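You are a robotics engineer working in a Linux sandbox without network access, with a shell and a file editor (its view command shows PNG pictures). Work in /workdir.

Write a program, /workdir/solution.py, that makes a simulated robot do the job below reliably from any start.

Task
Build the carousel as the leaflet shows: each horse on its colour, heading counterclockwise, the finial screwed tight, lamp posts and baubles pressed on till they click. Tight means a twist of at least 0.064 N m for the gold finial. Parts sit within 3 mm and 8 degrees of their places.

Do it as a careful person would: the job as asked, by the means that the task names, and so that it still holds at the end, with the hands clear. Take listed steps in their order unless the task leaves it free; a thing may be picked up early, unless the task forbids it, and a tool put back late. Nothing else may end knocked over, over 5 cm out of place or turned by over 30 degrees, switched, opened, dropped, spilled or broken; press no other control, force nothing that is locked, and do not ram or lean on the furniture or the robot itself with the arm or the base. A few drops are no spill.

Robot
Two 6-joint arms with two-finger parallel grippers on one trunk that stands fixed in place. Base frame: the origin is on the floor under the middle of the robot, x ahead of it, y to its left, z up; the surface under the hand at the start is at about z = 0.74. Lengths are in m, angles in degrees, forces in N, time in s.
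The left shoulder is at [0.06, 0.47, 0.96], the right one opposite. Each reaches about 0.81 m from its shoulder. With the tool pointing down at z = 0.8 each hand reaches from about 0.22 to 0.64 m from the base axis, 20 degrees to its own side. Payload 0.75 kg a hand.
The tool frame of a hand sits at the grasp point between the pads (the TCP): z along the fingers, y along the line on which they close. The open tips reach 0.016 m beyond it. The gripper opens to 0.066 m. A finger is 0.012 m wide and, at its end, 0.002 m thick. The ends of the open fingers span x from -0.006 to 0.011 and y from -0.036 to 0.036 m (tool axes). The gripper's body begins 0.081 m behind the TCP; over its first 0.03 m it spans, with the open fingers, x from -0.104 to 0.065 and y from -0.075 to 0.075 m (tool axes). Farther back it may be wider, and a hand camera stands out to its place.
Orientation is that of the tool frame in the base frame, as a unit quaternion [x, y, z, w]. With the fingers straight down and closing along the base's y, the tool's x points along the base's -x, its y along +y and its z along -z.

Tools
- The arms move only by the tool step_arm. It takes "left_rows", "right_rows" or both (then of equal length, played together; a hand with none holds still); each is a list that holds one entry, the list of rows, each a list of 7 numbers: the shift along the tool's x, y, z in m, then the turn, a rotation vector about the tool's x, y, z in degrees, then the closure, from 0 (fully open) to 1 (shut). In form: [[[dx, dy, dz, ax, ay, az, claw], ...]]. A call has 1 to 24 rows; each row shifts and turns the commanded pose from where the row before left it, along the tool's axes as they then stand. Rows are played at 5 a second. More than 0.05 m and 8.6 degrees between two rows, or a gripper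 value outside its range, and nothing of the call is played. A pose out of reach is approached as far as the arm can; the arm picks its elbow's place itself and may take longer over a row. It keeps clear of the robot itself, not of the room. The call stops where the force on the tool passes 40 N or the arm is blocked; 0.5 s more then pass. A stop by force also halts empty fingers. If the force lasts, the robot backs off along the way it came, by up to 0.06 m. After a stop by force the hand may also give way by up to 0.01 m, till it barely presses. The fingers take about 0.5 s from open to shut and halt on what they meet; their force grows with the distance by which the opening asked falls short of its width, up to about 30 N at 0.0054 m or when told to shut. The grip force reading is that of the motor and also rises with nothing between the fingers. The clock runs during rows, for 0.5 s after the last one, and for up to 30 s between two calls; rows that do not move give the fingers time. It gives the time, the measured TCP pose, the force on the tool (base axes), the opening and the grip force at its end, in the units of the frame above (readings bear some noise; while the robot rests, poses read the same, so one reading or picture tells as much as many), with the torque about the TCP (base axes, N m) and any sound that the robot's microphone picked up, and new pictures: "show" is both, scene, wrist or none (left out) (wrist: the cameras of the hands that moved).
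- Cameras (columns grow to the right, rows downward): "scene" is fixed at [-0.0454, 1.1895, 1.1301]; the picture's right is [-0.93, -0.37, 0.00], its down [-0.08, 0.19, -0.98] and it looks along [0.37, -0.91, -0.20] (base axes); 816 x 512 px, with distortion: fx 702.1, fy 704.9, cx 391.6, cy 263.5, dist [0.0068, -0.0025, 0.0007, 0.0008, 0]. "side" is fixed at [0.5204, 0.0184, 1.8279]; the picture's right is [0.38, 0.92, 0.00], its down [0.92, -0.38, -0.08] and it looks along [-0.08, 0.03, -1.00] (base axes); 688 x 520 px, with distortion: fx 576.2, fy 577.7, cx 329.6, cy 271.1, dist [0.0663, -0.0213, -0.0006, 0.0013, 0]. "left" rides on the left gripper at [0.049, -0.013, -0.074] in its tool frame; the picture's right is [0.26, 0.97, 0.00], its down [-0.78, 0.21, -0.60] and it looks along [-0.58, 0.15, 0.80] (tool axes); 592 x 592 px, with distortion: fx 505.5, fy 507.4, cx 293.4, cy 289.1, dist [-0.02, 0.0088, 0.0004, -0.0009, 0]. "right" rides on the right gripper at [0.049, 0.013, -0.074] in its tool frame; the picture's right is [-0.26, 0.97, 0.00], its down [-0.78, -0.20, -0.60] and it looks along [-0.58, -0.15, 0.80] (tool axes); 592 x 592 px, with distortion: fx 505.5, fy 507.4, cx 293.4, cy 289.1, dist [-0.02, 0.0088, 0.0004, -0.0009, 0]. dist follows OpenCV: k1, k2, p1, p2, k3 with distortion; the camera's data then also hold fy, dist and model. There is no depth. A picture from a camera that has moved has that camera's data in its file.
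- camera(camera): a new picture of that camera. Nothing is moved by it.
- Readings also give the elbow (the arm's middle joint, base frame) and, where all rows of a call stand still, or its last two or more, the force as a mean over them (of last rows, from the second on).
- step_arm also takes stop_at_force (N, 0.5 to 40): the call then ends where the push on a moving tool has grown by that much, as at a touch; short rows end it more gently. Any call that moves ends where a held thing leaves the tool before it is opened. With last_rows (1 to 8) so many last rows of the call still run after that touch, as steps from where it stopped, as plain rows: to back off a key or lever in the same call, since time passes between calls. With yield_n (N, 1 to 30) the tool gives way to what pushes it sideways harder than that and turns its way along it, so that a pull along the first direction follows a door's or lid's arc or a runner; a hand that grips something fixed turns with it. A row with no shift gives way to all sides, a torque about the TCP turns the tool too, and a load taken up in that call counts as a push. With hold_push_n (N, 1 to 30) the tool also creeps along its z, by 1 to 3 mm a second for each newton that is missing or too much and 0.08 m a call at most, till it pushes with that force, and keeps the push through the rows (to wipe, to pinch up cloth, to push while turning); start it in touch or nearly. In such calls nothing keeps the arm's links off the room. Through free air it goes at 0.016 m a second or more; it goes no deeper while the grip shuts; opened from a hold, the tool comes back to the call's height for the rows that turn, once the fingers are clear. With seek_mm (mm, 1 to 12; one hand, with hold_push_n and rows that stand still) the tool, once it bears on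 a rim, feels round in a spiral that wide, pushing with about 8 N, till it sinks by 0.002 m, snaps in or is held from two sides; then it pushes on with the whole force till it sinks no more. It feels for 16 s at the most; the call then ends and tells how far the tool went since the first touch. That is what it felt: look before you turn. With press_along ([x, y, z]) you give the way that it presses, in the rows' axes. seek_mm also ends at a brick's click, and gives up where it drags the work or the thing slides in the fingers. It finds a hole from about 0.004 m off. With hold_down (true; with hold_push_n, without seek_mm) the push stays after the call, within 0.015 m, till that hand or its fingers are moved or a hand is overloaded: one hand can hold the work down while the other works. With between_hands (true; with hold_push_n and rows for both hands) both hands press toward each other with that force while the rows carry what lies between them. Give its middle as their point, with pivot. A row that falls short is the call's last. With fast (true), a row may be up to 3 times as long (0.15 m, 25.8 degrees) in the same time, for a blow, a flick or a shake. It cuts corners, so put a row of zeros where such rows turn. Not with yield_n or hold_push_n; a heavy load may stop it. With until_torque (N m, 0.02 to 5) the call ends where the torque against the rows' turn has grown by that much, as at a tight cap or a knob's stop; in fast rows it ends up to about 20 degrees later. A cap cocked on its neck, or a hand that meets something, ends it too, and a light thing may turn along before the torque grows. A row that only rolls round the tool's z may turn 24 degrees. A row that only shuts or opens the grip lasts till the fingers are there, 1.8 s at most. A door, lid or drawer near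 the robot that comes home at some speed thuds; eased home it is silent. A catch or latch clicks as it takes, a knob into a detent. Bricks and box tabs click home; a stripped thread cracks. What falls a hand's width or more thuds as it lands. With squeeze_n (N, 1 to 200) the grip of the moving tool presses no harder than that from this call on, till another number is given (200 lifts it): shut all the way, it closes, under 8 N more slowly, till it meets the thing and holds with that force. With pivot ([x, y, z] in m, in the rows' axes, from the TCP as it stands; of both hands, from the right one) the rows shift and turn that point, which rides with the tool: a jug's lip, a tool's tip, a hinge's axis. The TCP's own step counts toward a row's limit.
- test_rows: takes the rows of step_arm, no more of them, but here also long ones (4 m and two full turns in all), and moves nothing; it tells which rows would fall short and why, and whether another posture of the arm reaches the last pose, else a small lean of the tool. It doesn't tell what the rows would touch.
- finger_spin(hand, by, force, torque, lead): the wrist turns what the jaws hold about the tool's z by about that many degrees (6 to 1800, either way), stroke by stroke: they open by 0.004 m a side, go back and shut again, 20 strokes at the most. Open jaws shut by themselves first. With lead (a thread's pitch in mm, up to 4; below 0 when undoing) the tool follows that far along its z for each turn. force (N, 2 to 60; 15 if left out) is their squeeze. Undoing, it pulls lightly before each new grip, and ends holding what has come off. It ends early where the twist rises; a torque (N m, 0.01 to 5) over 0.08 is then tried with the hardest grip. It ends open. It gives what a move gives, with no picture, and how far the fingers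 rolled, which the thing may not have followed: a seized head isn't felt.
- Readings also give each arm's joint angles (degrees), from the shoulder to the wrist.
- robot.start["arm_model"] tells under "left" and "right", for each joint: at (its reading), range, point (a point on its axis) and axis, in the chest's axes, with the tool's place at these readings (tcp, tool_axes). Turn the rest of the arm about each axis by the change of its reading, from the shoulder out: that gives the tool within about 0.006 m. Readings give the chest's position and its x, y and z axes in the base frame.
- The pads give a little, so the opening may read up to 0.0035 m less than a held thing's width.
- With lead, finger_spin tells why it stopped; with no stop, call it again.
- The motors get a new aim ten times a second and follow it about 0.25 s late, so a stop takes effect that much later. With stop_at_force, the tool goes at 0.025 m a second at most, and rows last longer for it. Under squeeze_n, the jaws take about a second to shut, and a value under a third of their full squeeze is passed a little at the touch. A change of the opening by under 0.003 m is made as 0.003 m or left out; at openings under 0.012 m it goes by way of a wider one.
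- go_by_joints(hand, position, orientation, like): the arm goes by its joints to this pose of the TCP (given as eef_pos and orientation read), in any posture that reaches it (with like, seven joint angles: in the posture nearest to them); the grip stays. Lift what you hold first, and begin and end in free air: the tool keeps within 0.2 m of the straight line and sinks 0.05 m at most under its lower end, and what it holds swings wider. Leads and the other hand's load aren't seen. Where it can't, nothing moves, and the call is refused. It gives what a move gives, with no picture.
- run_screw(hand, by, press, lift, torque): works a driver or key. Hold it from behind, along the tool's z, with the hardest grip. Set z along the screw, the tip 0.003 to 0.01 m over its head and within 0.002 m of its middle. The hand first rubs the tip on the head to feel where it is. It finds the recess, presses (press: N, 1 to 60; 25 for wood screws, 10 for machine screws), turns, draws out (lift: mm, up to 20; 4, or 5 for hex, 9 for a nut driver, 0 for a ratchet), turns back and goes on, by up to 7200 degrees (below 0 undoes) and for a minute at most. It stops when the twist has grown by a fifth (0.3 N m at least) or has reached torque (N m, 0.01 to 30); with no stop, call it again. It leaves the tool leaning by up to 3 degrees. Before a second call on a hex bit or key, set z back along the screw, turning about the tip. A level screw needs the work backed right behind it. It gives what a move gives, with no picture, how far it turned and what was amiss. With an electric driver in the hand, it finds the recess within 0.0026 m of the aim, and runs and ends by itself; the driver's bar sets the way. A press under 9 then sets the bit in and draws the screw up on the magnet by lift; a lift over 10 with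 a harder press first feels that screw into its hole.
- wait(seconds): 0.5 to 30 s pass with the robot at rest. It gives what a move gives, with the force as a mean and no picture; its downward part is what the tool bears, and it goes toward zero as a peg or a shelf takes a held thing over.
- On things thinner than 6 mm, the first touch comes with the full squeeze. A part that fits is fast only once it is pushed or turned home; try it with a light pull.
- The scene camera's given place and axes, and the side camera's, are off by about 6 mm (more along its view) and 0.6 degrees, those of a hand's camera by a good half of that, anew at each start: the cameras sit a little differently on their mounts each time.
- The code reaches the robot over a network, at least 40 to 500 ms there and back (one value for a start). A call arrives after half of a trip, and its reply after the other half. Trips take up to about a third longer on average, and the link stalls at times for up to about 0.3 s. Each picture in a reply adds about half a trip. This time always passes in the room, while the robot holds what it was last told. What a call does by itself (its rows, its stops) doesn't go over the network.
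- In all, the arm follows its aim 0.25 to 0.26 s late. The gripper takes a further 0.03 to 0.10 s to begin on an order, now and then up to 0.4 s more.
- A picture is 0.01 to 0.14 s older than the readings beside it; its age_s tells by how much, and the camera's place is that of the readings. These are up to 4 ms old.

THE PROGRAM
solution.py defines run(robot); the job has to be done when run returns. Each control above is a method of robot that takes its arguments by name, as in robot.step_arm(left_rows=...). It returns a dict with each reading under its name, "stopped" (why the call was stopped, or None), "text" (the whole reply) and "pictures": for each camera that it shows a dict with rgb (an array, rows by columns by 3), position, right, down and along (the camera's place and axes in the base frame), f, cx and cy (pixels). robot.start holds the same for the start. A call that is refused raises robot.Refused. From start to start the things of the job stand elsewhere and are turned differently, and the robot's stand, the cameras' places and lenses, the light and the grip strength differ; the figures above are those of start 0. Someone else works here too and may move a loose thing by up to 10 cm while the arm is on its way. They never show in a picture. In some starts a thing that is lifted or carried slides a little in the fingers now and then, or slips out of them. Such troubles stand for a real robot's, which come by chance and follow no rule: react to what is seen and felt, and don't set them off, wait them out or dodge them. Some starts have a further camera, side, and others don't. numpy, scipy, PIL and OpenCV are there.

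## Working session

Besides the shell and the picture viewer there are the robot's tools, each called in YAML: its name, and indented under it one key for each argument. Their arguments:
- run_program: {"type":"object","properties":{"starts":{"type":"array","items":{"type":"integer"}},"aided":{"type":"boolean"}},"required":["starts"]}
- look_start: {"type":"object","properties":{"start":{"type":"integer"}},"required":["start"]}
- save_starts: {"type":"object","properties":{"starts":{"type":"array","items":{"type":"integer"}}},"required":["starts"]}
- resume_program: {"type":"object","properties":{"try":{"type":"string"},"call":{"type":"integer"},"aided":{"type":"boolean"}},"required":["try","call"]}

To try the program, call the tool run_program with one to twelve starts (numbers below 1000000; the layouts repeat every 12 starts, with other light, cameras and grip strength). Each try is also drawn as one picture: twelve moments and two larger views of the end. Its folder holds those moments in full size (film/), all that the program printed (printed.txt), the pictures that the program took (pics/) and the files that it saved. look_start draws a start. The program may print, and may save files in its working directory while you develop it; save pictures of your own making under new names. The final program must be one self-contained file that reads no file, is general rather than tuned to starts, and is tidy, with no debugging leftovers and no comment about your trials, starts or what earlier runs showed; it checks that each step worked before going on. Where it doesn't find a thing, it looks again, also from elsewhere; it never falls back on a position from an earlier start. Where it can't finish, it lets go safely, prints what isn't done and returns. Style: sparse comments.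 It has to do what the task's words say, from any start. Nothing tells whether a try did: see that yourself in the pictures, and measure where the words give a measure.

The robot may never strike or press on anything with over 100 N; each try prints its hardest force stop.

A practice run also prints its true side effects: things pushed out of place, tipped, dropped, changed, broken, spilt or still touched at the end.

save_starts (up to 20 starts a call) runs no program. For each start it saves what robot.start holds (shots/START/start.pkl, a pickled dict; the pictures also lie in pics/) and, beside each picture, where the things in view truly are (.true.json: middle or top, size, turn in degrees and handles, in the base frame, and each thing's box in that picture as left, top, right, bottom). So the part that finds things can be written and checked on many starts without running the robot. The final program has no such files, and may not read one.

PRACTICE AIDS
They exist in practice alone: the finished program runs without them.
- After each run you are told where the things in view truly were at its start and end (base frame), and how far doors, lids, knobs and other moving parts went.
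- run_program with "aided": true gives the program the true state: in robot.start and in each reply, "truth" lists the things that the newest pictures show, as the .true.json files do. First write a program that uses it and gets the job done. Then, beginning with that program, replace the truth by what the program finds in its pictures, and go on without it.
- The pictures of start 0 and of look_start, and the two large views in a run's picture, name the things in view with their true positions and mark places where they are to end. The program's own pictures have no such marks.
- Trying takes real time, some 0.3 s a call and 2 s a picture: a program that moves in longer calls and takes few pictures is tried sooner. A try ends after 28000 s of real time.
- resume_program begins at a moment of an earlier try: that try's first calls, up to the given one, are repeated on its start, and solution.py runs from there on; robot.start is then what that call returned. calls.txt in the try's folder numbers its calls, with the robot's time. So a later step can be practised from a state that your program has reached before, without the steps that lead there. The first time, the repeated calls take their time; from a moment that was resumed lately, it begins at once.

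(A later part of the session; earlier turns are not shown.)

```bash
cd /workdir; cat src/10_core.py src/20_shapes.py src/30_vision.py
```

```text
"""Builds the toy carousel with both arms.

All poses are 4x4 matrices in the deck frame: origin in the middle of the carousel's deck, z up,
x toward the wind-up key. A part's own frame has its origin under its foot and z along its axis.
"""
import itertools

import cv2
import numpy as np
from scipy.spatial import cKDTree
from scipy.spatial.transform import Rotation

DEG = np.pi / 180
MM = 1e-3
X, Y, Z = 0, 1, 2
norm = np.linalg.norm
inv = np.linalg.inv


class Trouble(Exception):
    """A step did not work out; the hands are safe and it may be tried again."""


# ---------------------------------------------------------------- geometry

def turn(axis, angle):
    angle = np.asarray(angle, float)
    m = np.tile(np.eye(4), angle.shape + (1, 1))
    i, j = (axis + 1) % 3, (axis + 2) % 3
    m[..., i, i] = m[..., j, j] = np.cos(angle)
    m[..., j, i] = np.sin(angle)
    m[..., i, j] = -np.sin(angle)
    return m


def shift(x=0.0, y=0.0, z=0.0):
    p = np.stack(np.broadcast_arrays(x, y, z), -1)
    m = np.tile(np.eye(4), p.shape[:-1] + (1, 1))
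    m[..., :3, 3] = p
    return m


def frame(rotation, position):
    m = shift(*position)
    m[:3, :3] = rotation
    return m


def twist(v):
    """The pose of a shift v[:3] and a rotation vector v[3:]."""
    return frame(Rotation.from_rotvec(v[3:]).as_matrix(), v[:3])


def untwist(m):
    return np.r_[m[:3, 3], Rotation.from_matrix(m[:3, :3]).as_rotvec()]


def nudged(m, v):
    """The pose m shifted by v[:3] and turned about its own origin by v[3:], both in outer axes."""
    return frame(Rotation.from_rotvec(v[3:]).as_matrix() @ m[:3, :3], m[:3, 3] + v[:3])


def gap(a, b):
    """The nudge that takes pose a to pose b."""
    rotation = Rotation.from_matrix(b[..., :3, :3] @ np.swapaxes(a[..., :3, :3], -1, -2))
    return np.concatenate([b[..., :3, 3] - a[..., :3, 3], rotation.as_rotvec()], -1)


def apply(m, points):
    return np.asarray(points) @ np.swapaxes(m[..., :3, :3], -1, -2) + m[..., None, :3, 3]


def unit(v):
    return v / (norm(v, axis=-1, keepdims=True) + 1e-12)


def wrap(angle, period=2 * np.pi):
    return (angle + period / 2) % period - period / 2


def between(a, b):
    """The shortest rotation vector that takes direction a to direction b."""
    axis = np.cross(a, b)
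    return unit(axis) * np.arctan2(norm(axis), np.dot(a, b))


def combos(*ranges):
    return np.array(list(itertools.product(*ranges)), float).T


# ---------------------------------------------------------------- shapes (given in mm)

WOOD, GREY, GOLD, WHITE, PURPLE, TEAL, PINK, BLACK, OTHER, HOLE = range(10)
TABLE_Z, TRAY_Z = -50 * MM, -38 * MM
TRAY_LOW, TRAY_HIGH = np.array([-105, -329]) * MM, np.array([125, 329]) * MM
DECK_RADIUS = 79 * MM
PATCHES = (PURPLE, WHITE, PINK, TEAL)


def placed(m, faces):
    return [(apply(m, corners), colour) for corners, colour in faces]


def lathe(profile, sides=24):
    """Faces of a turned body. Rows are (radius, height[, colours of the band that ends there])."""
    a = np.arange(sides + 1) * 2 * np.pi / sides
    rings = [np.c_[r * np.cos(a), r * np.sin(a), np.full(sides + 1, z)] for r, z, *_ in profile]
    faces, colours = [], None
    for row, low, high in zip(profile[1:], rings, rings[1:]):
        colours = row[2:] or colours
        for k in range(sides):
            faces.append((np.array([low[k], low[k + 1], high[k + 1], high[k]]), colours[k * len(colours) // sides]))
    return faces


def decal(outline, z, colour):
    return [(np.c_[outline, np.full(len(outline), z)], colour)]


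def hull(low, high, colour):
    """Faces of the body between two counterclockwise convex outlines."""
    low, high = np.array(low, float), np.array(high, float)
    walls = [np.array([low[k - 1], low[k], high[k], high[k - 1]]) for k in range(len(low))]
    return [(corners, colour) for corners in walls + [low[::-1], high]]


def prism(outline, z0, z1, colour):
    return hull(decal(outline, z0, colour)[0][0], decal(outline, z1, colour)[0][0], colour)


def oblong(x0, x1, y0, y1):
    return [(x0, y0), (x1, y0), (x1, y1), (x0, y1)]


def square(half):
    return oblong(-half, half, -half, half)


def disc(radius, sides=16):
    a = np.arange(sides) * 2 * np.pi / sides
    return radius * np.c_[np.cos(a), np.sin(a)]


def slab(outline, y0, y1, colour):
    """A side outline (x, z) drawn out along y."""
    return placed(turn(X, np.pi / 2), prism(outline, -y1, -y0, colour))


class Shape:
    """A triangle mesh with its edges and an even sprinkle of surface points."""

    def __init__(self, faces, spacing=3.0):
        fans = [((c[0], c[k], c[k + 1]), colour) for c, colour in faces for k in range(1, len(c) - 1)]
        corners = np.array([f[0] for f in fans]) * MM
        across = np.cross(corners[:, 1] - corners[:, 0], corners[:, 2] - corners[:, 0])
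        real = norm(across, axis=1) > 1e-10
        self.corners, self.normals = corners[real], unit(across[real])
        self.colours = np.array([f[1] for f in fans])[real]
        users = {}
        for index, triangle in enumerate(np.round(self.corners, 6)):
            for k in range(3):
                users.setdefault(tuple(sorted((tuple(triangle[k - 1]), tuple(triangle[k])))), []).append(index)
        self.edges = np.array(list(users))
        self.sides = np.array([(u[0], u[-1]) for u in users.values()])
        a, b = self.sides.T
        self.creased = (self.normals[a] * self.normals[b]).sum(1) < 0.6
        self.marked = (a == b) | (self.colours[a] != self.colours[b])
        area = norm(across[real], axis=1) / 2
        rng = np.random.default_rng(0)
        count = int(6 * area.sum() / (spacing * MM) ** 2) + 300
        owner = rng.choice(len(area), count, p=area / area.sum())
        points = (rng.dirichlet(np.ones(3), count)[:, :, None] * self.corners[owner]).sum(1)
        keep = np.unique(np.floor(points / (spacing * MM)), axis=0, return_index=True)[1]
        keep = rng.permutation(keep)
        self.points, self.owner = points[keep], owner[keep]
        self.vertices = np.unique(np.round(self.corners.reshape(-1, 3), 6), axis=0)
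        self.middle = (self.vertices.min(0) + self.vertices.max(0)) / 2
        self.radius = norm(self.vertices - self.middle, axis=1).max()


def post_shape():
    return Shape(lathe([(0, 0), (2.2, 0, HOLE), (7, 0, GOLD), (7, 8), (2.2, 12), (2.2, 28.5), (6.8, 29, WHITE),
                        (6.8, 40), (7, 40.1, GOLD), (7, 41), (0, 46)]), 2)


def bauble_shape():
    return Shape(lathe([(0, 0), (2.2, 0, HOLE), (6.8, 0, PURPLE), (6.8, 9.8), (8, 14), (6.9, 18), (4, 20.9),
                        (0, 22)]), 2)


def finial_shape():
    return Shape(lathe([(0, 0), (2.5, 0, HOLE), (12, 0, GOLD), (12, 13), (4.5, 16), (7.8, 21), (8, 24), (4, 29),
                        (0.8, 35), (0, 35)]), 2)


def column_shape(colour):
    faces = prism(square(8), 0, 8, colour) + lathe(
        [(0, 8), (17, 8, colour), (17, 10.5), (17.2, 10.6, GOLD), (17.2, 13.5), (17, 13.6, colour), (17, 44.5),
         (17.2, 44.6, GOLD), (17.2, 47.5), (17, 47.6, colour), (17, 50), (0, 50)], 32)
    if colour == TEAL:
        return Shape(faces + decal(square(8.4), 50.05, HOLE))
    return Shape(faces + lathe([(3, 50), (3, 103, GOLD), (2, 104), (0, 104)], 12), 2.5)


def horse_shape(colour):
    faces = prism(oblong(-8, 8, -5, 5), 0, 10, GOLD)
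    faces += lathe([(2, 10), (2, 44, GOLD)], 10) + lathe([(2, 58), (2, 88, GOLD), (0, 88)], 10)
    faces += slab([(-15, 44), (12, 44), (13.5, 50), (5, 57), (-14, 57), (-17, 52)], -6, 6, colour)
    faces += slab([(5, 56), (13.5, 49), (17.5, 64), (16.5, 70), (13, 72.5)], -6, 6, colour)
    faces += slab([(16, 64), (24, 60), (25.5, 62.5), (18, 70.5), (15, 70)], -6, 6, colour)
    faces += slab(oblong(-6, 4.5, 50, 58), -6.5, 6.5, GOLD)
    faces += slab([(4, 58), (6, 57), (12.5, 70), (10.5, 71.5), (6, 66)], -2, 2, GOLD)
    faces += slab([(-24, 45), (-17, 53), (-17, 56), (-22, 55.5), (-24.5, 52)], -2, 2, GOLD)
    for y0, y1 in ((-6, -2), (2, 6)):
        faces += slab([(-20, 31), (-13, 38), (-10, 45), (-15.5, 46), (-22, 33)], y0, y1, colour)
        faces += slab([(9.5, 44), (15, 38), (19.5, 38.5), (13, 47)], y0, y1, colour)
        faces += slab([(12, 32), (15, 30), (19.5, 38.5), (15, 39)], y0, y1, colour)
    return Shape(faces, 2.5)


def canopy_shape():
    stripes = (WHITE, PINK) * 8
    faces = lathe([(0, 0), (72, 0, OTHER), (72, 7, *stripes), (72.5, 7.1, GOLD), (72.5, 9), (70.5, 10),
                   (15, 30, *stripes), (15, 46, WHITE), (3.5, 46), (0, 46, HOLE)], 48)
    for k in range(4):
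        faces += placed(turn(Z, k * 90 * DEG) @ shift(50), lathe(
            [(7.5, 14), (7.5, 22, WHITE), (1.7, 22), (1.7, 27, GOLD), (0, 27)], 12))
    return Shape(faces, 3.5)


def deck_shape():
    faces = lathe([(79, -38), (77.5, -8, OTHER), (79, -8), (79, -5.8), (77.8, -5.8), (77.8, 0), (0, 0, WOOD)], 64)
    faces += decal(square(8.4), 0.05, HOLE) + prism(oblong(80, 100, -11, 11), -26, -12, OTHER)
    for k, colour in enumerate(PATCHES):
        faces += placed(turn(Z, k * 90 * DEG), decal([(60, -16), (60, 16), (48, 27), (36, 16), (36, -16)], 0.03, colour)
                        + decal(oblong(42.65, 53.35, -8.35, 8.35), 0.06, HOLE)
                        + placed(shift(47, 47), lathe([(1.9, 0), (1.9, 5.3, GOLD), (0, 5.3)], 12)))
    return Shape(faces, 4)


def tray_shape():
    (x0, y0), (x1, y1) = TRAY_LOW / MM, TRAY_HIGH / MM
    faces = decal(oblong(x0, x1, y0, y1), -38, GREY) + prism(oblong(x0, x1, y0, y1), -50, -38, OTHER)[:4]
    for x in (5, -60):
        faces += decal(oblong(x - 8.4, x + 8.4, -303.4, -286.6), -37.95, HOLE)
        for y in (-140, -225):
            faces += decal(oblong(x - 5.35, x + 5.35, y - 8.35, y + 8.35), -37.95, HOLE)
    return Shape(faces, 30)


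def finger_shape(side):
    """A finger in tool axes, shut; side is +1 or -1 for the one on that side of y."""
    sections = [(16, -3.5, 8.5, 0, 2), (-20, -13, 15, 4, 17), (-50, -25, 27, 7.5, 26), (-72, -20, 20, 8, 27)]
    rings = [np.c_[oblong(x0, x1, *sorted((side * y0, side * y1))), np.full(4, z)] for z, x0, x1, y0, y1 in sections]
    return Shape([face for high, low in zip(rings, rings[1:]) for face in hull(low, high, BLACK)], 4)


DECK, TRAY, FINGER, FINGER_MATE = deck_shape(), tray_shape(), finger_shape(1), finger_shape(-1)

# ---------------------------------------------------------------- pictures

# Colour, then middle and spread of log(r/g), log(b/g) and log brightness, with the tray as neutral grey.
SHADES = np.array([
    (WOOD, 0.2, -0.3, 0.3, 0.05, 0.08, 0.4),
    (GREY, 0, 0, -0.1, 0.05, 0.06, 0.25),
    (GOLD, 0.35, -1.0, 0, 0.15, 0.35, 0.45),
    (WHITE, 0.03, -0.1, 0.55, 0.04, 0.07, 0.2),
    (PURPLE, 0.45, 0.7, 0, 0.15, 0.25, 0.5),
    (TEAL, -0.8, -0.1, 0, 0.35, 0.1, 0.5),
    (PINK, 0.7, 0.25, 0.2, 0.25, 0.12, 0.5),
    (BLACK, 0, 0, -1.3, 0.15, 0.2, 0.4),
])
WOOD_TINT = np.array([0.41, 0.24, -0.05])
HUE_BINS, LIGHT_BINS = 0.2 * np.sinh(np.linspace(-3, 2.7, 50)), np.linspace(-2, 0.9, 26)


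def colour_odds():
    """The odds of each colour for every bin of the three features."""
    features = combos(HUE_BINS, HUE_BINS, LIGHT_BINS).T
    odds = np.zeros((HOLE + 1, len(features)), np.float32)
    for colour, *row in SHADES:
        off = (((features - row[:3]) / row[3:]) ** 2).sum(1)
        odds[int(colour)] += (1 + off / 8) ** -5.5 / np.prod(row[3:])
    odds[OTHER] += 0.3
    return odds / odds.sum(0)


ODDS = colour_odds()


def cast(origin, rays, scene):
    """For each ray: distance, colour and index of the first of the scene's (shape, pose) pairs that it meets."""
    far = np.full(len(rays), np.inf)
    colour, which = np.full(len(rays), -1), np.full(len(rays), -1)
    for index, (shape, pose) in enumerate(scene):
        eye, own = (origin - pose[:3, 3]) @ pose[:3, :3], rays @ pose[:3, :3]
        near = np.flatnonzero(norm(np.cross(own, shape.middle - eye), axis=1) < shape.radius)
        corners = shape.corners - eye
        front = (corners[:, 0] * shape.normals).sum(1) < -1e-9
        if not len(near) or not front.any():
            continue
        a, b, c = corners[front].transpose(1, 0, 2)
        volume = (a * np.cross(b, c)).sum(1, keepdims=True)
        u, v, w = (np.float32(own[near]) @ np.float32(np.cross(p, q) / volume).T for p, q in ((b, c), (c, a), (a, b)))
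        closeness = np.where(np.minimum(np.minimum(u, v), w) >= -1e-4, u + v + w, 0)
        first = closeness.argmax(1)
        distance = 1 / (closeness[np.arange(len(near)), first] + 1e-9)
        nearer = distance < np.minimum(far[near], 10)
        hit = near[nearer]
        far[hit], colour[hit], which[hit] = distance[nearer], shape.colours[front][first[nearer]], index
    return far, colour, which


def ground(points):
    """Height of the table, the tray or the deck under these points."""
    x, y = points[..., 0], points[..., 1]
    on_tray = (x > TRAY_LOW[0]) & (x < TRAY_HIGH[0]) & (y > TRAY_LOW[1]) & (y < TRAY_HIGH[1])
    return np.where(x * x + y * y < DECK_RADIUS ** 2, 0, np.where(on_tray, TRAY_Z, TABLE_Z))


class View:
    """One picture, freed of distortion, with the pose of its camera."""

    def __init__(self, picture):
        self.focal = np.array([picture["f"], picture.get("fy", picture["f"])])
        self.centre = np.array([picture["cx"], picture["cy"]])
        lens = np.array([[self.focal[0], 0, self.centre[0]], [0, self.focal[1], self.centre[1]], [0, 0, 1]])
        self.rgb = cv2.undistort(picture["rgb"], lens, np.array(picture.get("dist", np.zeros(5)), float))
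        self.size = np.array(self.rgb.shape[1::-1])
        u, _, vt = np.linalg.svd(np.c_[picture["right"], picture["down"], picture["along"]])
        self.read = frame(u @ vt, picture["position"])
        self.pose = self.read
        self.shades = self.covered = None
        self.screens = []

    def project(self, points):
        local = (points - self.pose[:3, 3]) @ self.pose[:3, :3]
        return local[..., :2] / np.maximum(local[..., 2:], 1e-3) * self.focal + self.centre

    def rays(self, pixels):
        flat = (np.asarray(pixels, float) - self.centre) / self.focal
        return unit(np.concatenate([flat, np.ones(flat.shape[:-1] + (1,))], -1)) @ self.pose[:3, :3].T

    def on_level(self, pixels, z):
        rays = self.rays(pixels)
        return self.pose[:3, 3] + rays * (z - self.pose[2, 3]) / np.minimum(rays[..., 2:], -1e-3)

    def holds(self, pixels, margin=2):
        return ((pixels > margin) & (pixels < self.size - 1 - margin)).all(-1)

    def white_point(self):
        """Log colour of the tray in this picture's light, judged from the tray and table in view."""
        pixels = combos(range(8, self.size[0], 10), range(8, self.size[1], 10)).T.astype(int)
        shade = np.log(self.rgb[pixels[:, 1], pixels[:, 0]] + 6.0)
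        points = self.on_level(pixels, TRAY_Z)
        bare = (np.abs(points[:, :2] - (-0.05, 0)) < (0.24, 0.55)).all(1) & (shade.max(1) > 4.2)
        warmth = shade[:, 0] - shade[:, 2]
        tray = bare & (ground(points) == TRAY_Z) & (warmth < 0.25) & (norm(points[:, :2], axis=1) > 0.1)
        table = bare & (ground(points) == TABLE_Z) & (warmth > 0.25) & (shade[:, 0] < np.log(256))
        votes = np.r_[shade[tray], shade[table] - WOOD_TINT]
        return np.median(votes, 0) if len(votes) > 150 else None

    def features(self, white):
        shade = np.log(cv2.GaussianBlur(np.float32(self.rgb), (0, 0), 0.8) + 6) - np.float32(white)
        return np.dstack([shade[..., 0] - shade[..., 1], shade[..., 2] - shade[..., 1], shade.max(2)])

    def classify(self, white):
        bins = [np.searchsorted((edges[1:] + edges[:-1]) / 2, feature)
                for edges, feature in zip((HUE_BINS, HUE_BINS, LIGHT_BINS), np.moveaxis(self.features(white), 2, 0))]
        self.shades = np.uint16((bins[0] * len(HUE_BINS) + bins[1]) * len(LIGHT_BINS) + bins[2])

    def index(self, pixels):
        index = np.clip(pixels + 0.5, 0, self.size - 1).astype(int)
        return index[..., 1], index[..., 0]

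    def share(self, pixels, colours):
        """How surely each pixel has the given colour."""
        return ODDS[colours, self.shades[self.index(pixels)]]

    def cover(self, things):
        """Marks where these (shape, pose) pairs and the fingers stand in the picture."""
        self.covered = np.zeros(self.rgb.shape[:2], np.uint8)
        for shape, pose in [*things, *self.screens]:
            corners = apply(pose, shape.corners)
            facing = ((self.pose[:3, 3] - corners[:, 0]) * (shape.normals @ pose[:3, :3].T)).sum(1) > 0
            ahead = ((corners - self.pose[:3, 3]) @ self.pose[:3, 2]).max(1) > 0.01
            if self.holds(self.project(corners), -200).any():
                for triangle in np.int32(np.clip(self.project(corners[facing & ahead]), -3e4, 3e4)):
                    cv2.fillConvexPoly(self.covered, triangle, 1)
        self.covered = cv2.dilate(self.covered, np.ones((3, 3), np.uint8))

    def shows(self, pixels):
        return self.holds(pixels) & (self.covered[self.index(pixels)] == 0)

    def outline(self, shape, pose, others=(), pitch=5):
        """Points on the visible edges of a shape: place, picture normal and the colours behind and ahead."""
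        eye = self.pose[:3, 3]
        facing = (((eye - pose[:3, 3]) @ pose[:3, :3] - shape.corners[:, 0]) * shape.normals).sum(1) > 0
        a, b = facing[shape.sides.T]
        ends = apply(pose, shape.edges[(a != b) | (a & shape.marked)].reshape(-1, 3)).reshape(-1, 2, 3)
        ends = ends[((ends - eye) @ self.pose[:3, 2] > 0.01).any(1)]
        reach = np.maximum(norm(ends.mean(1) - eye, axis=1), 0.03)
        across = norm(np.cross(ends[:, 1] - ends[:, 0], unit(ends.mean(1) - eye)), axis=1)
        marks = np.r_[0, np.cumsum(across / reach * self.focal[0])]
        along = np.arange(pitch / 2, marks[-1], max(pitch, marks[-1] / 700))
        edge = np.searchsorted(marks, along) - 1
        step = ends[edge, 1] - ends[edge, 0]
        points = ends[edge, 0] + step * ((along - marks[edge]) / np.diff(marks)[edge])[:, None]
        pixels = self.project(points)
        tangents = unit(self.project(points + unit(step) * 1e-4) - pixels)
        normals = tangents[:, ::-1] * (1, -1)
        inside = self.holds(pixels, 5)
        points, pixels, normals = points[inside], pixels[inside], normals[inside]
        scene = [(shape, pose), *others, *self.screens]
        rays = self.rays(np.r_[pixels - 1.2 * normals, pixels + 1.2 * normals])
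        far, colour, which = (v.reshape(2, -1) for v in cast(eye, rays, scene))
        depth = norm(points - eye, axis=1)
        own = (which == 0) & (np.abs(far - depth) < 0.004 + 0.012 * depth)
        clear = (far > depth - 0.002) | own
        keep = own.any(0) & clear.all(0) & (colour[0] != colour[1])
        colour = np.where((which == 0) | (colour == colour[::-1]), colour, -1)
        keep &= ((colour >= 0) & (colour != OTHER)).any(0)
        return points[keep], normals[keep], colour[:, keep]

    def match(self, points, normals, colours, reach):
        """Looks along each normal for the edge; gives its pixel and a weight from 0 to 1."""
        steps = np.arange(-reach - 4, reach + 4.1)
        pixels = self.project(points)
        line = pixels[:, None] + normals[:, None] * steps[:, None]
        aside = normals[:, None, ::-1] * (1, -1)
        profile = np.log(6 + sum(cv2.remap(self.rgb, np.float32(line + k * aside), None, cv2.INTER_LINEAR)
                                 / 3 for k in (-1.2, 0, 1.2)))
        linear = np.exp(profile)
        slope = linear[:, 2:] - linear[:, :-2]
        slope = norm(slope, axis=2) + norm(slope - slope.mean(2, keepdims=True), axis=2)
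        strength = slope[:, 3:-3]

        def sides(values):
            n = len(steps) - 8
            return ((values[:, 1:1 + n] + values[:, 2:2 + n]) / 2, (values[:, 6:6 + n] + values[:, 7:7 + n]) / 2)

        fit = np.zeros_like(strength)
        light = sides(profile.mean(2))
        for side, colour in enumerate(colours):
            found = sides(self.share(line, np.maximum(colour, 0)[:, None]))
            contrast = np.where((colour == HOLE)[:, None], np.clip(3 * (light[1 - side] - light[side]), 0, 1),
                                found[side] * (1 - found[1 - side]))
            fit = np.maximum(fit, contrast * ((colour >= 0) & (colour != OTHER))[:, None])
        dark = np.maximum(*sides(self.share(line, BLACK))) * ~np.isin(colours, (BLACK, HOLE, OTHER)).any(0)[:, None]
        peak = (strength >= slope[:, 2:-4]) & (strength > slope[:, 4:-2]) & self.holds(line[:, 4:-4])
        merit = peak * (0.08 + 0.92 * fit) * (1 - 0.9 * dark) * np.minimum(strength / 25, 1)
        best = (merit * np.sqrt(strength) * np.exp(-0.7 * (steps[4:-4] / reach) ** 2)).argmax(1)
        rows = np.arange(len(points))
        before, top, after = (slope[rows, best + 3 + k] for k in (-1, 0, 1))
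        offset = steps[best + 4] + np.clip(0.5 * (before - after) / (before - 2 * top + after - 1e-6), -1, 1)
        return pixels + normals * offset[:, None], merit[rows, best]

    def slopes(self, points, normals, about):
        """How far each point moves along its picture normal per nudge of its body about a point."""
        local = (points - self.pose[:3, 3]) @ self.pose[:3, :3]
        pull = normals * self.focal / local[:, 2:]
        pull = np.c_[pull, -(pull * local[:, :2]).sum(1) / local[:, 2]] @ self.pose[:3, :3].T
        return np.c_[pull, np.cross(points - about, pull)]

    def evidence(self, shape, pose, others, reach, about, pitch=5):
        """Normal equations for a nudge of the shape, and how many of its edge points were seen and met."""
        points, normals, colours = self.outline(shape, pose, others, pitch)
        if len(points) < 4:
            return np.zeros((0, 6)), np.zeros(0), np.zeros(0)
        found, weight = self.match(points, normals, colours, reach)
        return self.slopes(points, normals, about), ((found - self.project(points)) * normals).sum(1), weight


def solve(slopes, offsets, weights, stiffness, pull, reach):
    """Robust least squares for a nudge; the prior has this stiffness and wants the nudge `pull`."""
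    nudge, noise = np.zeros(6), max(0.5, reach / 5)
    for scale in (4, 2.5, 1.5, 1):
        w = weights / (1 + ((offsets - slopes @ nudge) / (noise * scale)) ** 2) ** 2 / noise ** 2 / 4
        firmness = slopes.T @ (w[:, None] * slopes) + stiffness
        nudge = np.linalg.solve(firmness, slopes.T @ (w * offsets) + stiffness @ pull)
    return nudge, firmness


def fit_shape(shape, pose, views, prior, others=(), reaches=(8, 5, 3, 2)):
    """Fits a pose to the edges in the views. prior(pose) gives a stiffness and the nudge that it wants.

    Returns the pose, the share of edge points that were met, their number, and the pose's stiffness."""
    for reach in reaches:
        about = apply(pose, shape.middle[None])[0]
        slopes, offsets, weights = (np.concatenate(v) for v in zip(*(
            view.evidence(shape, pose, others, reach, about) for view in views)))
        nudge, firmness = solve(slopes, offsets, weights, *prior(pose), reach)
        pose = shift(*about) @ twist(nudge) @ shift(*-about) @ pose
    met = np.minimum(2 * weights, 1) / (1 + ((offsets - slopes @ nudge) / 1.2) ** 4)
    return pose, met.sum() / (len(met) + 3), len(met), firmness
```

```bash
cd /workdir; cat src/40_arm.py src/50_room.py src/60_deck.py
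```

```text
# ---------------------------------------------------------------- arms

UPPER_ARM, FOREARM, HAND = np.array([0.06, 0, 0.3]), 0.3, 0.1997
JOINT_LOW = np.array([-175, -104, 2, -175, -105, -175]) * DEG
JOINT_HIGH = np.array([175, 70, 178, 175, 126, 175]) * DEG
FULL_OPENING = 66 * MM
FRICTION = np.array([0.26, 0.85, 0.42, 0.15, 0.18, 0.3]) * DEG
COMPLIANCE = np.array([0.6, 0.47, 0.4, 0.8, 0.55, 2.8]) * DEG
PARKED = np.array([0, -17, 110, 0, 85, 0]) * DEG
WORKPLACE = shift(0.52, 0, 0.79)
# Spread of the joint zeros, of the camera on its bracket and of the shoulder's place beside the deck.
ERROR_SPREAD = np.r_[[2.5 * DEG] * 6, [3.5 * MM] * 3, [0.4 * DEG] * 3, 0.05, 0.05, 0.012, 0.7 * DEG, 0.7 * DEG, 3 * DEG]
READING_SPREAD = np.r_[[0.15 * MM] * 3, [0.045 * DEG] * 3]


def links(q):
    """Frames of the upper arm, the forearm and the tool, seen from the shoulder."""
    q = np.moveaxis(q, -1, 0)
    upper = turn(Z, q[0]) @ turn(Y, q[1])
    fore = upper @ shift(*UPPER_ARM) @ turn(Y, q[2])
    return upper, fore, fore @ shift(z=FOREARM) @ turn(Z, q[3]) @ turn(Y, q[4]) @ turn(Z, q[5]) @ shift(z=HAND)


def angles(tool, near=None):
    """The joint angles of tool poses seen from the shoulder, with the wrist posture nearest to `near`."""
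    wrist = tool[..., :3, 3] - HAND * tool[..., :3, 2]
    span, upper = norm(wrist, axis=-1), norm(UPPER_ARM)
    waist = np.arctan2(wrist[..., 1], wrist[..., 0])
    slope = np.arccos(wrist[..., 2] / span)
    lift = slope - np.arccos(np.clip((upper ** 2 + span ** 2 - FOREARM ** 2) / (2 * upper * span), -1, 1))
    droop = slope + np.arccos(np.clip((FOREARM ** 2 + span ** 2 - upper ** 2) / (2 * FOREARM * span), -1, 1))
    lift = lift - np.arctan2(UPPER_ARM[0], UPPER_ARM[2])
    rest = turn(Y, -droop) @ turn(Z, -waist) @ tool
    q = np.stack([waist, lift, droop - lift, np.arctan2(rest[..., 1, 2], rest[..., 0, 2]),
                  np.arccos(np.clip(rest[..., 2, 2], -1, 1)), np.arctan2(rest[..., 2, 1], -rest[..., 2, 0])], -1)
    flipped = wrap(q * (1, 1, 1, 1, -1, 1) + (0, 0, 0, np.pi, 0, np.pi))
    if near is None:
        flip = np.abs(q[..., 3]) > 110 * DEG
    else:
        flip = np.abs(wrap(flipped - near)).sum(-1) < np.abs(wrap(q - near)).sum(-1)
    return np.where(flip[..., None], flipped, q)


def sag(q):
    """How far the soft joints hang beyond their command under the arm's own weight."""
    upper, fore, tool = links(q)
    hand = 0.1 * tool[..., :3, 2] - 0.03 * tool[..., :3, 0]
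    outward = np.stack([np.cos(q[..., 0]), np.sin(q[..., 0]), 0 * q[..., 0]], -1)
    elbow, forearm, reach = ((v * outward).sum(-1) for v in (fore[..., :3, 3], FOREARM * fore[..., :3, 2], hand))
    moment = np.cross(hand, (0, 0, -1))
    pitch = (fore @ turn(Z, q[..., 3]))[..., :3, 1]
    return DEG * np.stack([0 * elbow, 3.8 * elbow + 1.5 * forearm + 0.5 * reach, 1.9 * forearm + 1.5 * reach,
                           4 * (moment * fore[..., :3, 2]).sum(-1), 2.5 * (moment * pitch).sum(-1),
                           5 * (moment * tool[..., :3, 2]).sum(-1)], -1)


def jacobian(q, point):
    """Shift and turn of a point on the tool (in tool axes) per radian of each joint."""
    poses = links(q + 1e-6 * np.eye(7, 6, -1))[2] @ shift(*point)
    return np.array([gap(poses[0], pose) for pose in poses[1:]]).T / 1e-6


def strain(q):
    """A cost for awkward postures, infinite where the arm cannot work."""
    room = np.minimum(q - JOINT_LOW, JOINT_HIGH - q).min(-1) / DEG
    bend, pitch = q[..., 2] / DEG, np.abs(q[..., 4]) / DEG
    cost = sum(np.clip((soft - value) / (soft - hard), 0, None) ** 2 + np.where(value < hard, np.inf, 0)
               for value, hard, soft in ((room, 5, 14), (bend, 29, 48), (pitch, 13, 26)))
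    return cost + np.where(np.abs(q[..., 0]) > 100 * DEG, np.inf, 0)


class Arm:
    """One arm: its calibration against the deck and its moves. Joint angles q are as read."""

    def __init__(self, robot, side):
        self.robot, self.side = robot, side
        sign = 1 if side == "right" else -1
        self.signs = np.array([sign, 1, 1, sign, 1, sign])
        self.shoulder = shift(*np.add(robot.start["chest position"], robot.start["arm_model"][side]["point"][1]))
        self.note(robot.start)
        self.aim, self.bias, self.claw = self.q - sag(self.q), np.zeros(6), 0.0
        self.bracket = inv(self.shoulder @ links(self.q)[2]) @ View(robot.start["pictures"][side]).read
        self.stand = inv(WORKPLACE) @ self.shoulder
        self.errors, self.sightings = np.zeros(18), []
        self.white = np.array([4.9, 4.85, 4.8])
        self.part, self.hold = None, None

    def note(self, reply):
        def read(name):
            return np.array(reply[f"{self.side}_{name}"], float)

        tool = frame(Rotation.from_quat(read("orientation")).as_matrix(), read("eef_pos"))
        self.q = angles(inv(self.shoulder) @ tool, np.delete(read("joint angles"), 2) * DEG * self.signs)
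        self.wrench, self.opening = np.r_[read("contact_force"), read("moment")], float(read("opening"))
        self.reply = reply

    @property
    def base(self):
        return self.stand @ twist(self.errors[12:])

    @property
    def mount(self):
        return self.bracket @ twist(self.errors[6:12])

    def tool(self, q=None):
        return self.base @ links((self.q if q is None else q) + self.errors[:6])[2]

    def joints(self, tool, near=None):
        return angles(inv(self.base) @ tool, near) - self.errors[:6]

    def cameras(self, q, errors):
        return self.stand @ twist(errors[12:]) @ links(q + errors[:6])[2] @ self.bracket @ twist(errors[6:12])

    def calibrate(self, q, camera, firmness):
        """Takes in one more measured camera pose and fits the arm's errors to all of them."""
        spread = inv(firmness) + np.diag(READING_SPREAD ** 2)
        self.sightings.append((q, camera, np.linalg.cholesky(inv(spread)).T))
        qs, cameras, weights = (np.array(v) for v in zip(*self.sightings))

        def misses(errors):
            return (weights @ gap(cameras, self.cameras(qs, errors))[..., None])[..., 0]

        trust = np.ones(len(qs))
        for _ in range(5):
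            now = misses(self.errors)
            slopes = np.stack([misses(self.errors + step) - now for step in 1e-5 * np.diag(ERROR_SPREAD)], -1) / 1e-5
            slopes, now = (slopes * trust[:, None, None]).reshape(-1, 18), (now * trust[:, None]).ravel()
            self.errors = self.errors - ERROR_SPREAD * np.linalg.solve(
                slopes.T @ slopes + np.eye(18), slopes.T @ now + self.errors / ERROR_SPREAD)
            trust = 1 / np.sqrt(1 + (misses(self.errors) ** 2).sum(1) / 40)
        return norm(misses(self.errors)[-1])

    def swing(self, q):
        """Goes by the joints, straight to this posture."""
        aim = q - sag(q) + FRICTION * np.clip((q - self.q) / FRICTION, -1, 1)
        tool = self.shoulder @ links(aim)[2]
        try:
            self.note(self.robot.go_by_joints(hand=self.side, position=tool[:3, 3].tolist(),
                                              orientation=Rotation.from_matrix(tool[:3, :3]).as_quat().tolist(),
                                              like=np.insert(aim * self.signs / DEG, 2, 0).tolist()))
        except self.robot.Refused:
            return False
        self.aim, self.bias = aim, np.zeros(6)
        self.resume()
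        return True

    def resume(self):
        """After a stop, works out from the motors' torques where the command now stands."""
        if self.reply["stopped"]:
            self.aim = self.q - sag(self.q) - COMPLIANCE * (self.wrench @ jacobian(self.q, np.zeros(3)))

    def play(self, aims, opening=None, **options):
        """Plays these commanded postures, one a row; False if the robot stopped on the way."""
        if opening is not None:
            self.claw = float(np.clip(1 - opening / FULL_OPENING, 0, 1))
        path = [self.aim]
        for aim in aims:
            step = gap(*links(np.array([path[-1], aim]))[2])
            pieces = int(max(norm(step[:3]) / 0.04, norm(step[3:]) / (7 * DEG))) + 1
            path += list(np.linspace(path[-1], aim, pieces + 1)[1:])
        tools = links(np.array(path))[2]
        rows = [[*(untwist(inv(a) @ b) / (1, 1, 1, DEG, DEG, DEG)).tolist(), self.claw] for a, b in zip(tools, tools[1:])]
        for first in range(0, len(rows), 24):
            self.note(self.robot.step_arm(**{f"{self.side}_rows": [rows[first:first + 24]]}, **options))
            self.aim = path[min(first + 24, len(rows))]
            self.resume()
            if self.reply["stopped"]:
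                return False
        return True

    def rest(self, rows=1, opening=None, **options):
        return self.play([self.aim] * rows, opening, **options)

    def course(self, tools, pace):
        """Commands that take the tool straight through these poses, allowing for sag and friction."""
        aims, start, q = [], self.tool(), self.q
        drag = np.clip((self.aim - self.bias - q + sag(q)) / FRICTION, -1, 1)
        for tool in tools:
            step = gap(start, tool)
            count = int(max(norm(step[:3]) / pace, norm(step[3:]) / (5 * DEG))) + 1
            for share in np.arange(1, count + 1) / count:
                before, q = q, self.joints(nudged(start, step * share), q)
                drag = np.clip(drag + (q - before) / (0.06 * DEG), -1, 1)
                aims.append(q - sag(q) + FRICTION * drag + self.bias)
            start = tool
        return aims

    def glide(self, *tools, pace=0.02, **options):
        return self.play(self.course(tools, pace), **options)

    def settle(self, tool, heading, tolerance, point=(0, 0, 0), tries=6):
        """Comes to rest with a point of the tool true across the heading.

        Each try runs every joint the same way, so that its friction acts alike and can be allowed for."""
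        q = self.joints(tool, self.q)
        run_up = q - self.joints(shift(*-4 * MM * heading) @ tool, q)
        way = np.where(run_up < 0, -1, 1)
        run_up = way * np.maximum(np.abs(run_up), 0.3 * DEG)
        for attempt in range(tries):
            aim = q - sag(q) + self.bias
            back, ahead = aim - run_up - way * FRICTION, aim + way * FRICTION
            if not self.play([back, back, ahead - run_up / 2, ahead]):
                return False
            miss = (apply(self.tool(), [point]) - apply(tool, [point]))[0]
            if norm(np.cross(miss, heading)) < tolerance * (1 + attempt / 6) and abs(miss @ heading) < 3 * tolerance:
                return True
            self.bias = self.bias + (q - self.q) * max(0.5, 1 - attempt / 4)
        return False

    def give(self, force, point):
        """The change of command that makes a point of the tool push with this force."""
        return COMPLIANCE * (force @ self.base[:3, :3] @ jacobian(self.q + self.errors[:6], point)[:3])

    def locate(self, view):
        """Gives a view of this arm its camera's pose and the fingers that stand in it."""
        tool = self.tool(view.q)
        view.pose = tool @ self.mount
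        view.screens = [(FINGER, tool @ shift(y=view.opening / 2)), (FINGER_MATE, tool @ shift(y=-view.opening / 2))]

    def look(self):
        self.rest(show="wrist")
        view = View(self.reply["pictures"][self.side])
        view.arm, view.q, view.opening = self, self.q, self.opening
        self.locate(view)
        white = view.white_point()
        self.white = self.white if white is None else white
        view.classify(self.white)
        return view

# ---------------------------------------------------------------- room to move

CELL = 1.5 * MM
CORNER = np.array([-0.45, -0.8])
FLOOR_PLAN = CORNER + CELL * np.moveaxis(np.mgrid[:600, :1068], 0, -1)


def hand_points():
    """Points on a fingertip, on the rest of that finger and on the hand's body, in tool axes."""
    body = prism(oblong(-20, 22, -77, 77), -98, -72, BLACK) + prism(oblong(20, 64, -25, 25), -93, -69, BLACK)
    body += prism(oblong(-113, -65, -22, 22), -134, -98, BLACK) + prism(oblong(-65, 20, -25, 25), -130, -90, BLACK)
    body += lathe([(38, -240), (38, -130, BLACK)], 12)
    tip = np.r_[FINGER.vertices, FINGER.points]
    finger = np.r_[FINGER.vertices, Shape([(c / MM, BLACK) for c in FINGER.corners], 9).points]
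    return tip[tip[:, 2] > -8 * MM], finger[finger[:, 2] <= -8 * MM], Shape(body, 15).points


TIP_POINTS, FINGER_POINTS, BODY_POINTS = hand_points()


def cells(points):
    return np.clip(((points[..., :2] - CORNER) / CELL + 0.5).astype(int), 0, np.array(FLOOR_PLAN.shape[:2]) - 1)


def stamp(heights, shape, pose):
    """Raises the height map to cover a shape."""
    points = apply(pose, np.r_[shape.points, shape.vertices])
    np.maximum.at(heights, tuple(cells(points).T), points[:, 2])


class Terrain:
    """A height map of everything that the hands must stay clear of."""

    def __init__(self, heights, things=()):
        self.heights, self.widened = heights.copy(), {}
        for shape, pose in things:
            stamp(self.heights, shape, pose)

    def height(self, points, margin):
        size = 2 * round(margin / CELL) + 1
        if size not in self.widened:
            self.widened[size] = cv2.dilate(self.heights, cv2.getStructuringElement(cv2.MORPH_ELLIPSE, (size, size)))
        index = cells(points)
        return self.widened[size][index[..., 0], index[..., 1]]

    def headroom(self, poses, points, margin):
        """For each pose, the least height of its points over all that lies within the margin of them."""
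        rooms = [np.zeros(0)]
        for first in range(0, len(poses), 400):
            placed_points = apply(np.float32(poses[first:first + 400]), np.float32(points))
            rooms.append((placed_points[..., 2] - self.height(placed_points, margin)).min(1))
        return np.concatenate(rooms)

    def clears(self, tools, opening, extra=0.0):
        """Whether the hand is free at each of these poses; extra widens its margins."""
        free = np.ones(len(tools), bool)
        for points, margin, lift in ((TIP_POINTS, 3 * MM, 0), (FINGER_POINTS, 4.5 * MM, 2 * MM)):
            points = points + (0, opening / 2, 0)
            free[free] = self.headroom(tools[free], np.r_[points, points * (1, -1, 1)], margin + extra) > lift
        free[free] = self.headroom(tools[free], BODY_POINTS, 9 * MM + extra) > 5 * MM + extra
        return free

    def passes(self, arm, postures, margin):
        """Whether the hand and its load keep this far from everything in each posture."""
        fingers = np.r_[FINGER.vertices, FINGER_POINTS] + (0, arm.opening / 2, 0)
        points = np.r_[fingers, fingers * (1, -1, 1), BODY_POINTS]
        if arm.part:
            points = np.r_[points, apply(arm.hold, arm.part.shape.points[:300])]
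        return self.headroom(arm.tool(postures), points, margin) > margin


def travel(arm, goal, terrain, margin=20 * MM):
    """Takes the arm to a posture by its joints, rising over what is in the way."""
    def blocked(a, b):
        path = np.linspace(a, b, 24)
        ends = arm.tool(np.array([a, b]))[:, :3, 3]
        from_ends = norm(arm.tool(path)[:, None, :3, 3] - ends, axis=2).min(1)
        return (~terrain.passes(arm, path, margin) & (from_ends > margin)).any()

    def raised(q, angle):
        return q - np.array([0, 1, 0, 0, 0, 0]) * angle * DEG

    start = arm.q
    routes = [[goal]]
    for angle in (8, 16, 26):
        routes += [[raised(start, angle), goal], [raised(goal, angle), goal],
                   [raised(start, angle), raised(goal, angle), goal]]
    routes.append([raised(start, 16), (start + goal) / 2 * (1, 0, 0, 0, 0, 1) + PARKED, raised(goal, 16), goal])
    for route in routes:
        if not any(blocked(a, b) for a, b in zip([arm.q] + route, route)):
            if all(swing_far(arm, q) for q in route):
                return
    raise Trouble(f"the {arm.side} arm finds no free way")


def swing_far(arm, goal, depth=2):
    """Swings to a posture, by halves where the robot refuses the whole way."""
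    return arm.swing(goal) or depth > 0 and swing_far(arm, (arm.q + goal) / 2, depth - 1) and swing_far(
        arm, goal, depth - 1)


def viewpoints(arm, target, distances, terrain, margin):
    """Postures from which the arm's camera faces the target: the postures, their lines of sight and costs."""
    azimuth, lean, spin, distance = combos(range(0, 360, 30), (8, 22, 36, 50, 64), range(0, 360, 30), distances)
    cameras = turn(Z, azimuth * DEG) @ turn(Y, np.pi - lean * DEG) @ turn(Z, spin * DEG) @ arm.mount
    cameras[:, :3, 3] = target - cameras[:, :3, 2] * distance[:, None]
    q = arm.joints(cameras @ inv(arm.mount))
    cost = strain(q + arm.errors[:6])
    good = np.isfinite(cost)
    good[good] = terrain.passes(arm, q[good], margin)
    return q[good], cameras[good, :3, 2], cost[good]

# ---------------------------------------------------------------- finding the deck

def deck_pattern(yaw, step):
    """Weights for the colours of the deck's top as seen from above, turned by yaw."""
    xy = np.moveaxis(np.mgrid[-26:27, -26:27], 0, -1).reshape(-1, 2) * step
    eye = np.array([0, 0, 2.0])
    colour = cast(eye, unit(np.c_[xy, 0 * xy[:, 0]] - eye), [(DECK, turn(Z, yaw))])[1].reshape(53, 53)
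    top = (colour >= 0) & (colour != HOLE)
    return {c: np.float32((colour == c) / (colour == c).sum() - (c != WOOD) * 2 * (top & (colour != c)) / top.sum())
            for c in (WOOD, PURPLE, TEAL, PINK)}


def spot_deck(view, span, yaws, step=3 * MM):
    """Where the deck's colours fit best, as a pose, or None."""
    half = round(span / step) + 26
    xy = np.moveaxis(np.mgrid[-half:half + 1, -half:half + 1], 0, -1) * step
    pixels = view.project(np.dstack([xy, 0 * xy[..., 0]]))
    maps = {c: np.float32(view.share(pixels, c) * view.holds(pixels)) for c in (WOOD, PURPLE, TEAL, PINK)}
    best, pose = 1.7, None
    for yaw in yaws:
        score = sum(cv2.matchTemplate(maps[c], weights, cv2.TM_CCORR) for c, weights in deck_pattern(yaw, step).items())
        if score.max() > best:
            i, j = np.unravel_index(score.argmax(), score.shape)
            best, pose = score.max(), shift(*xy[i + 26, j + 26]) @ turn(Z, yaw)
    return pose


def sight_deck(view, guess=None, others=()):
    """Measures the camera's pose against the deck and adds it to the arm's calibration."""
    start = np.eye(4) if guess is None else guess
    stiffness = np.diag(np.repeat([1 / 0.02, 1 / (4 * DEG)], 3) ** 2)
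    reaches = (4, 3, 2) if guess is None else (14, 10, 7, 5, 3, 2, 2)
    pose, met, count, firmness = fit_shape(DECK, start, [view], lambda p: (stiffness, gap(p, start)), others, reaches)
    if met < 0.55 or met * count < 40:
        return None
    camera = inv(pose) @ view.pose
    lever = np.eye(6)
    lever[:3, 3:] = -np.cross(camera[:3, 3] - DECK.middle, np.eye(3))
    return camera, lever.T @ (firmness - 0.9 * stiffness) @ lever
```

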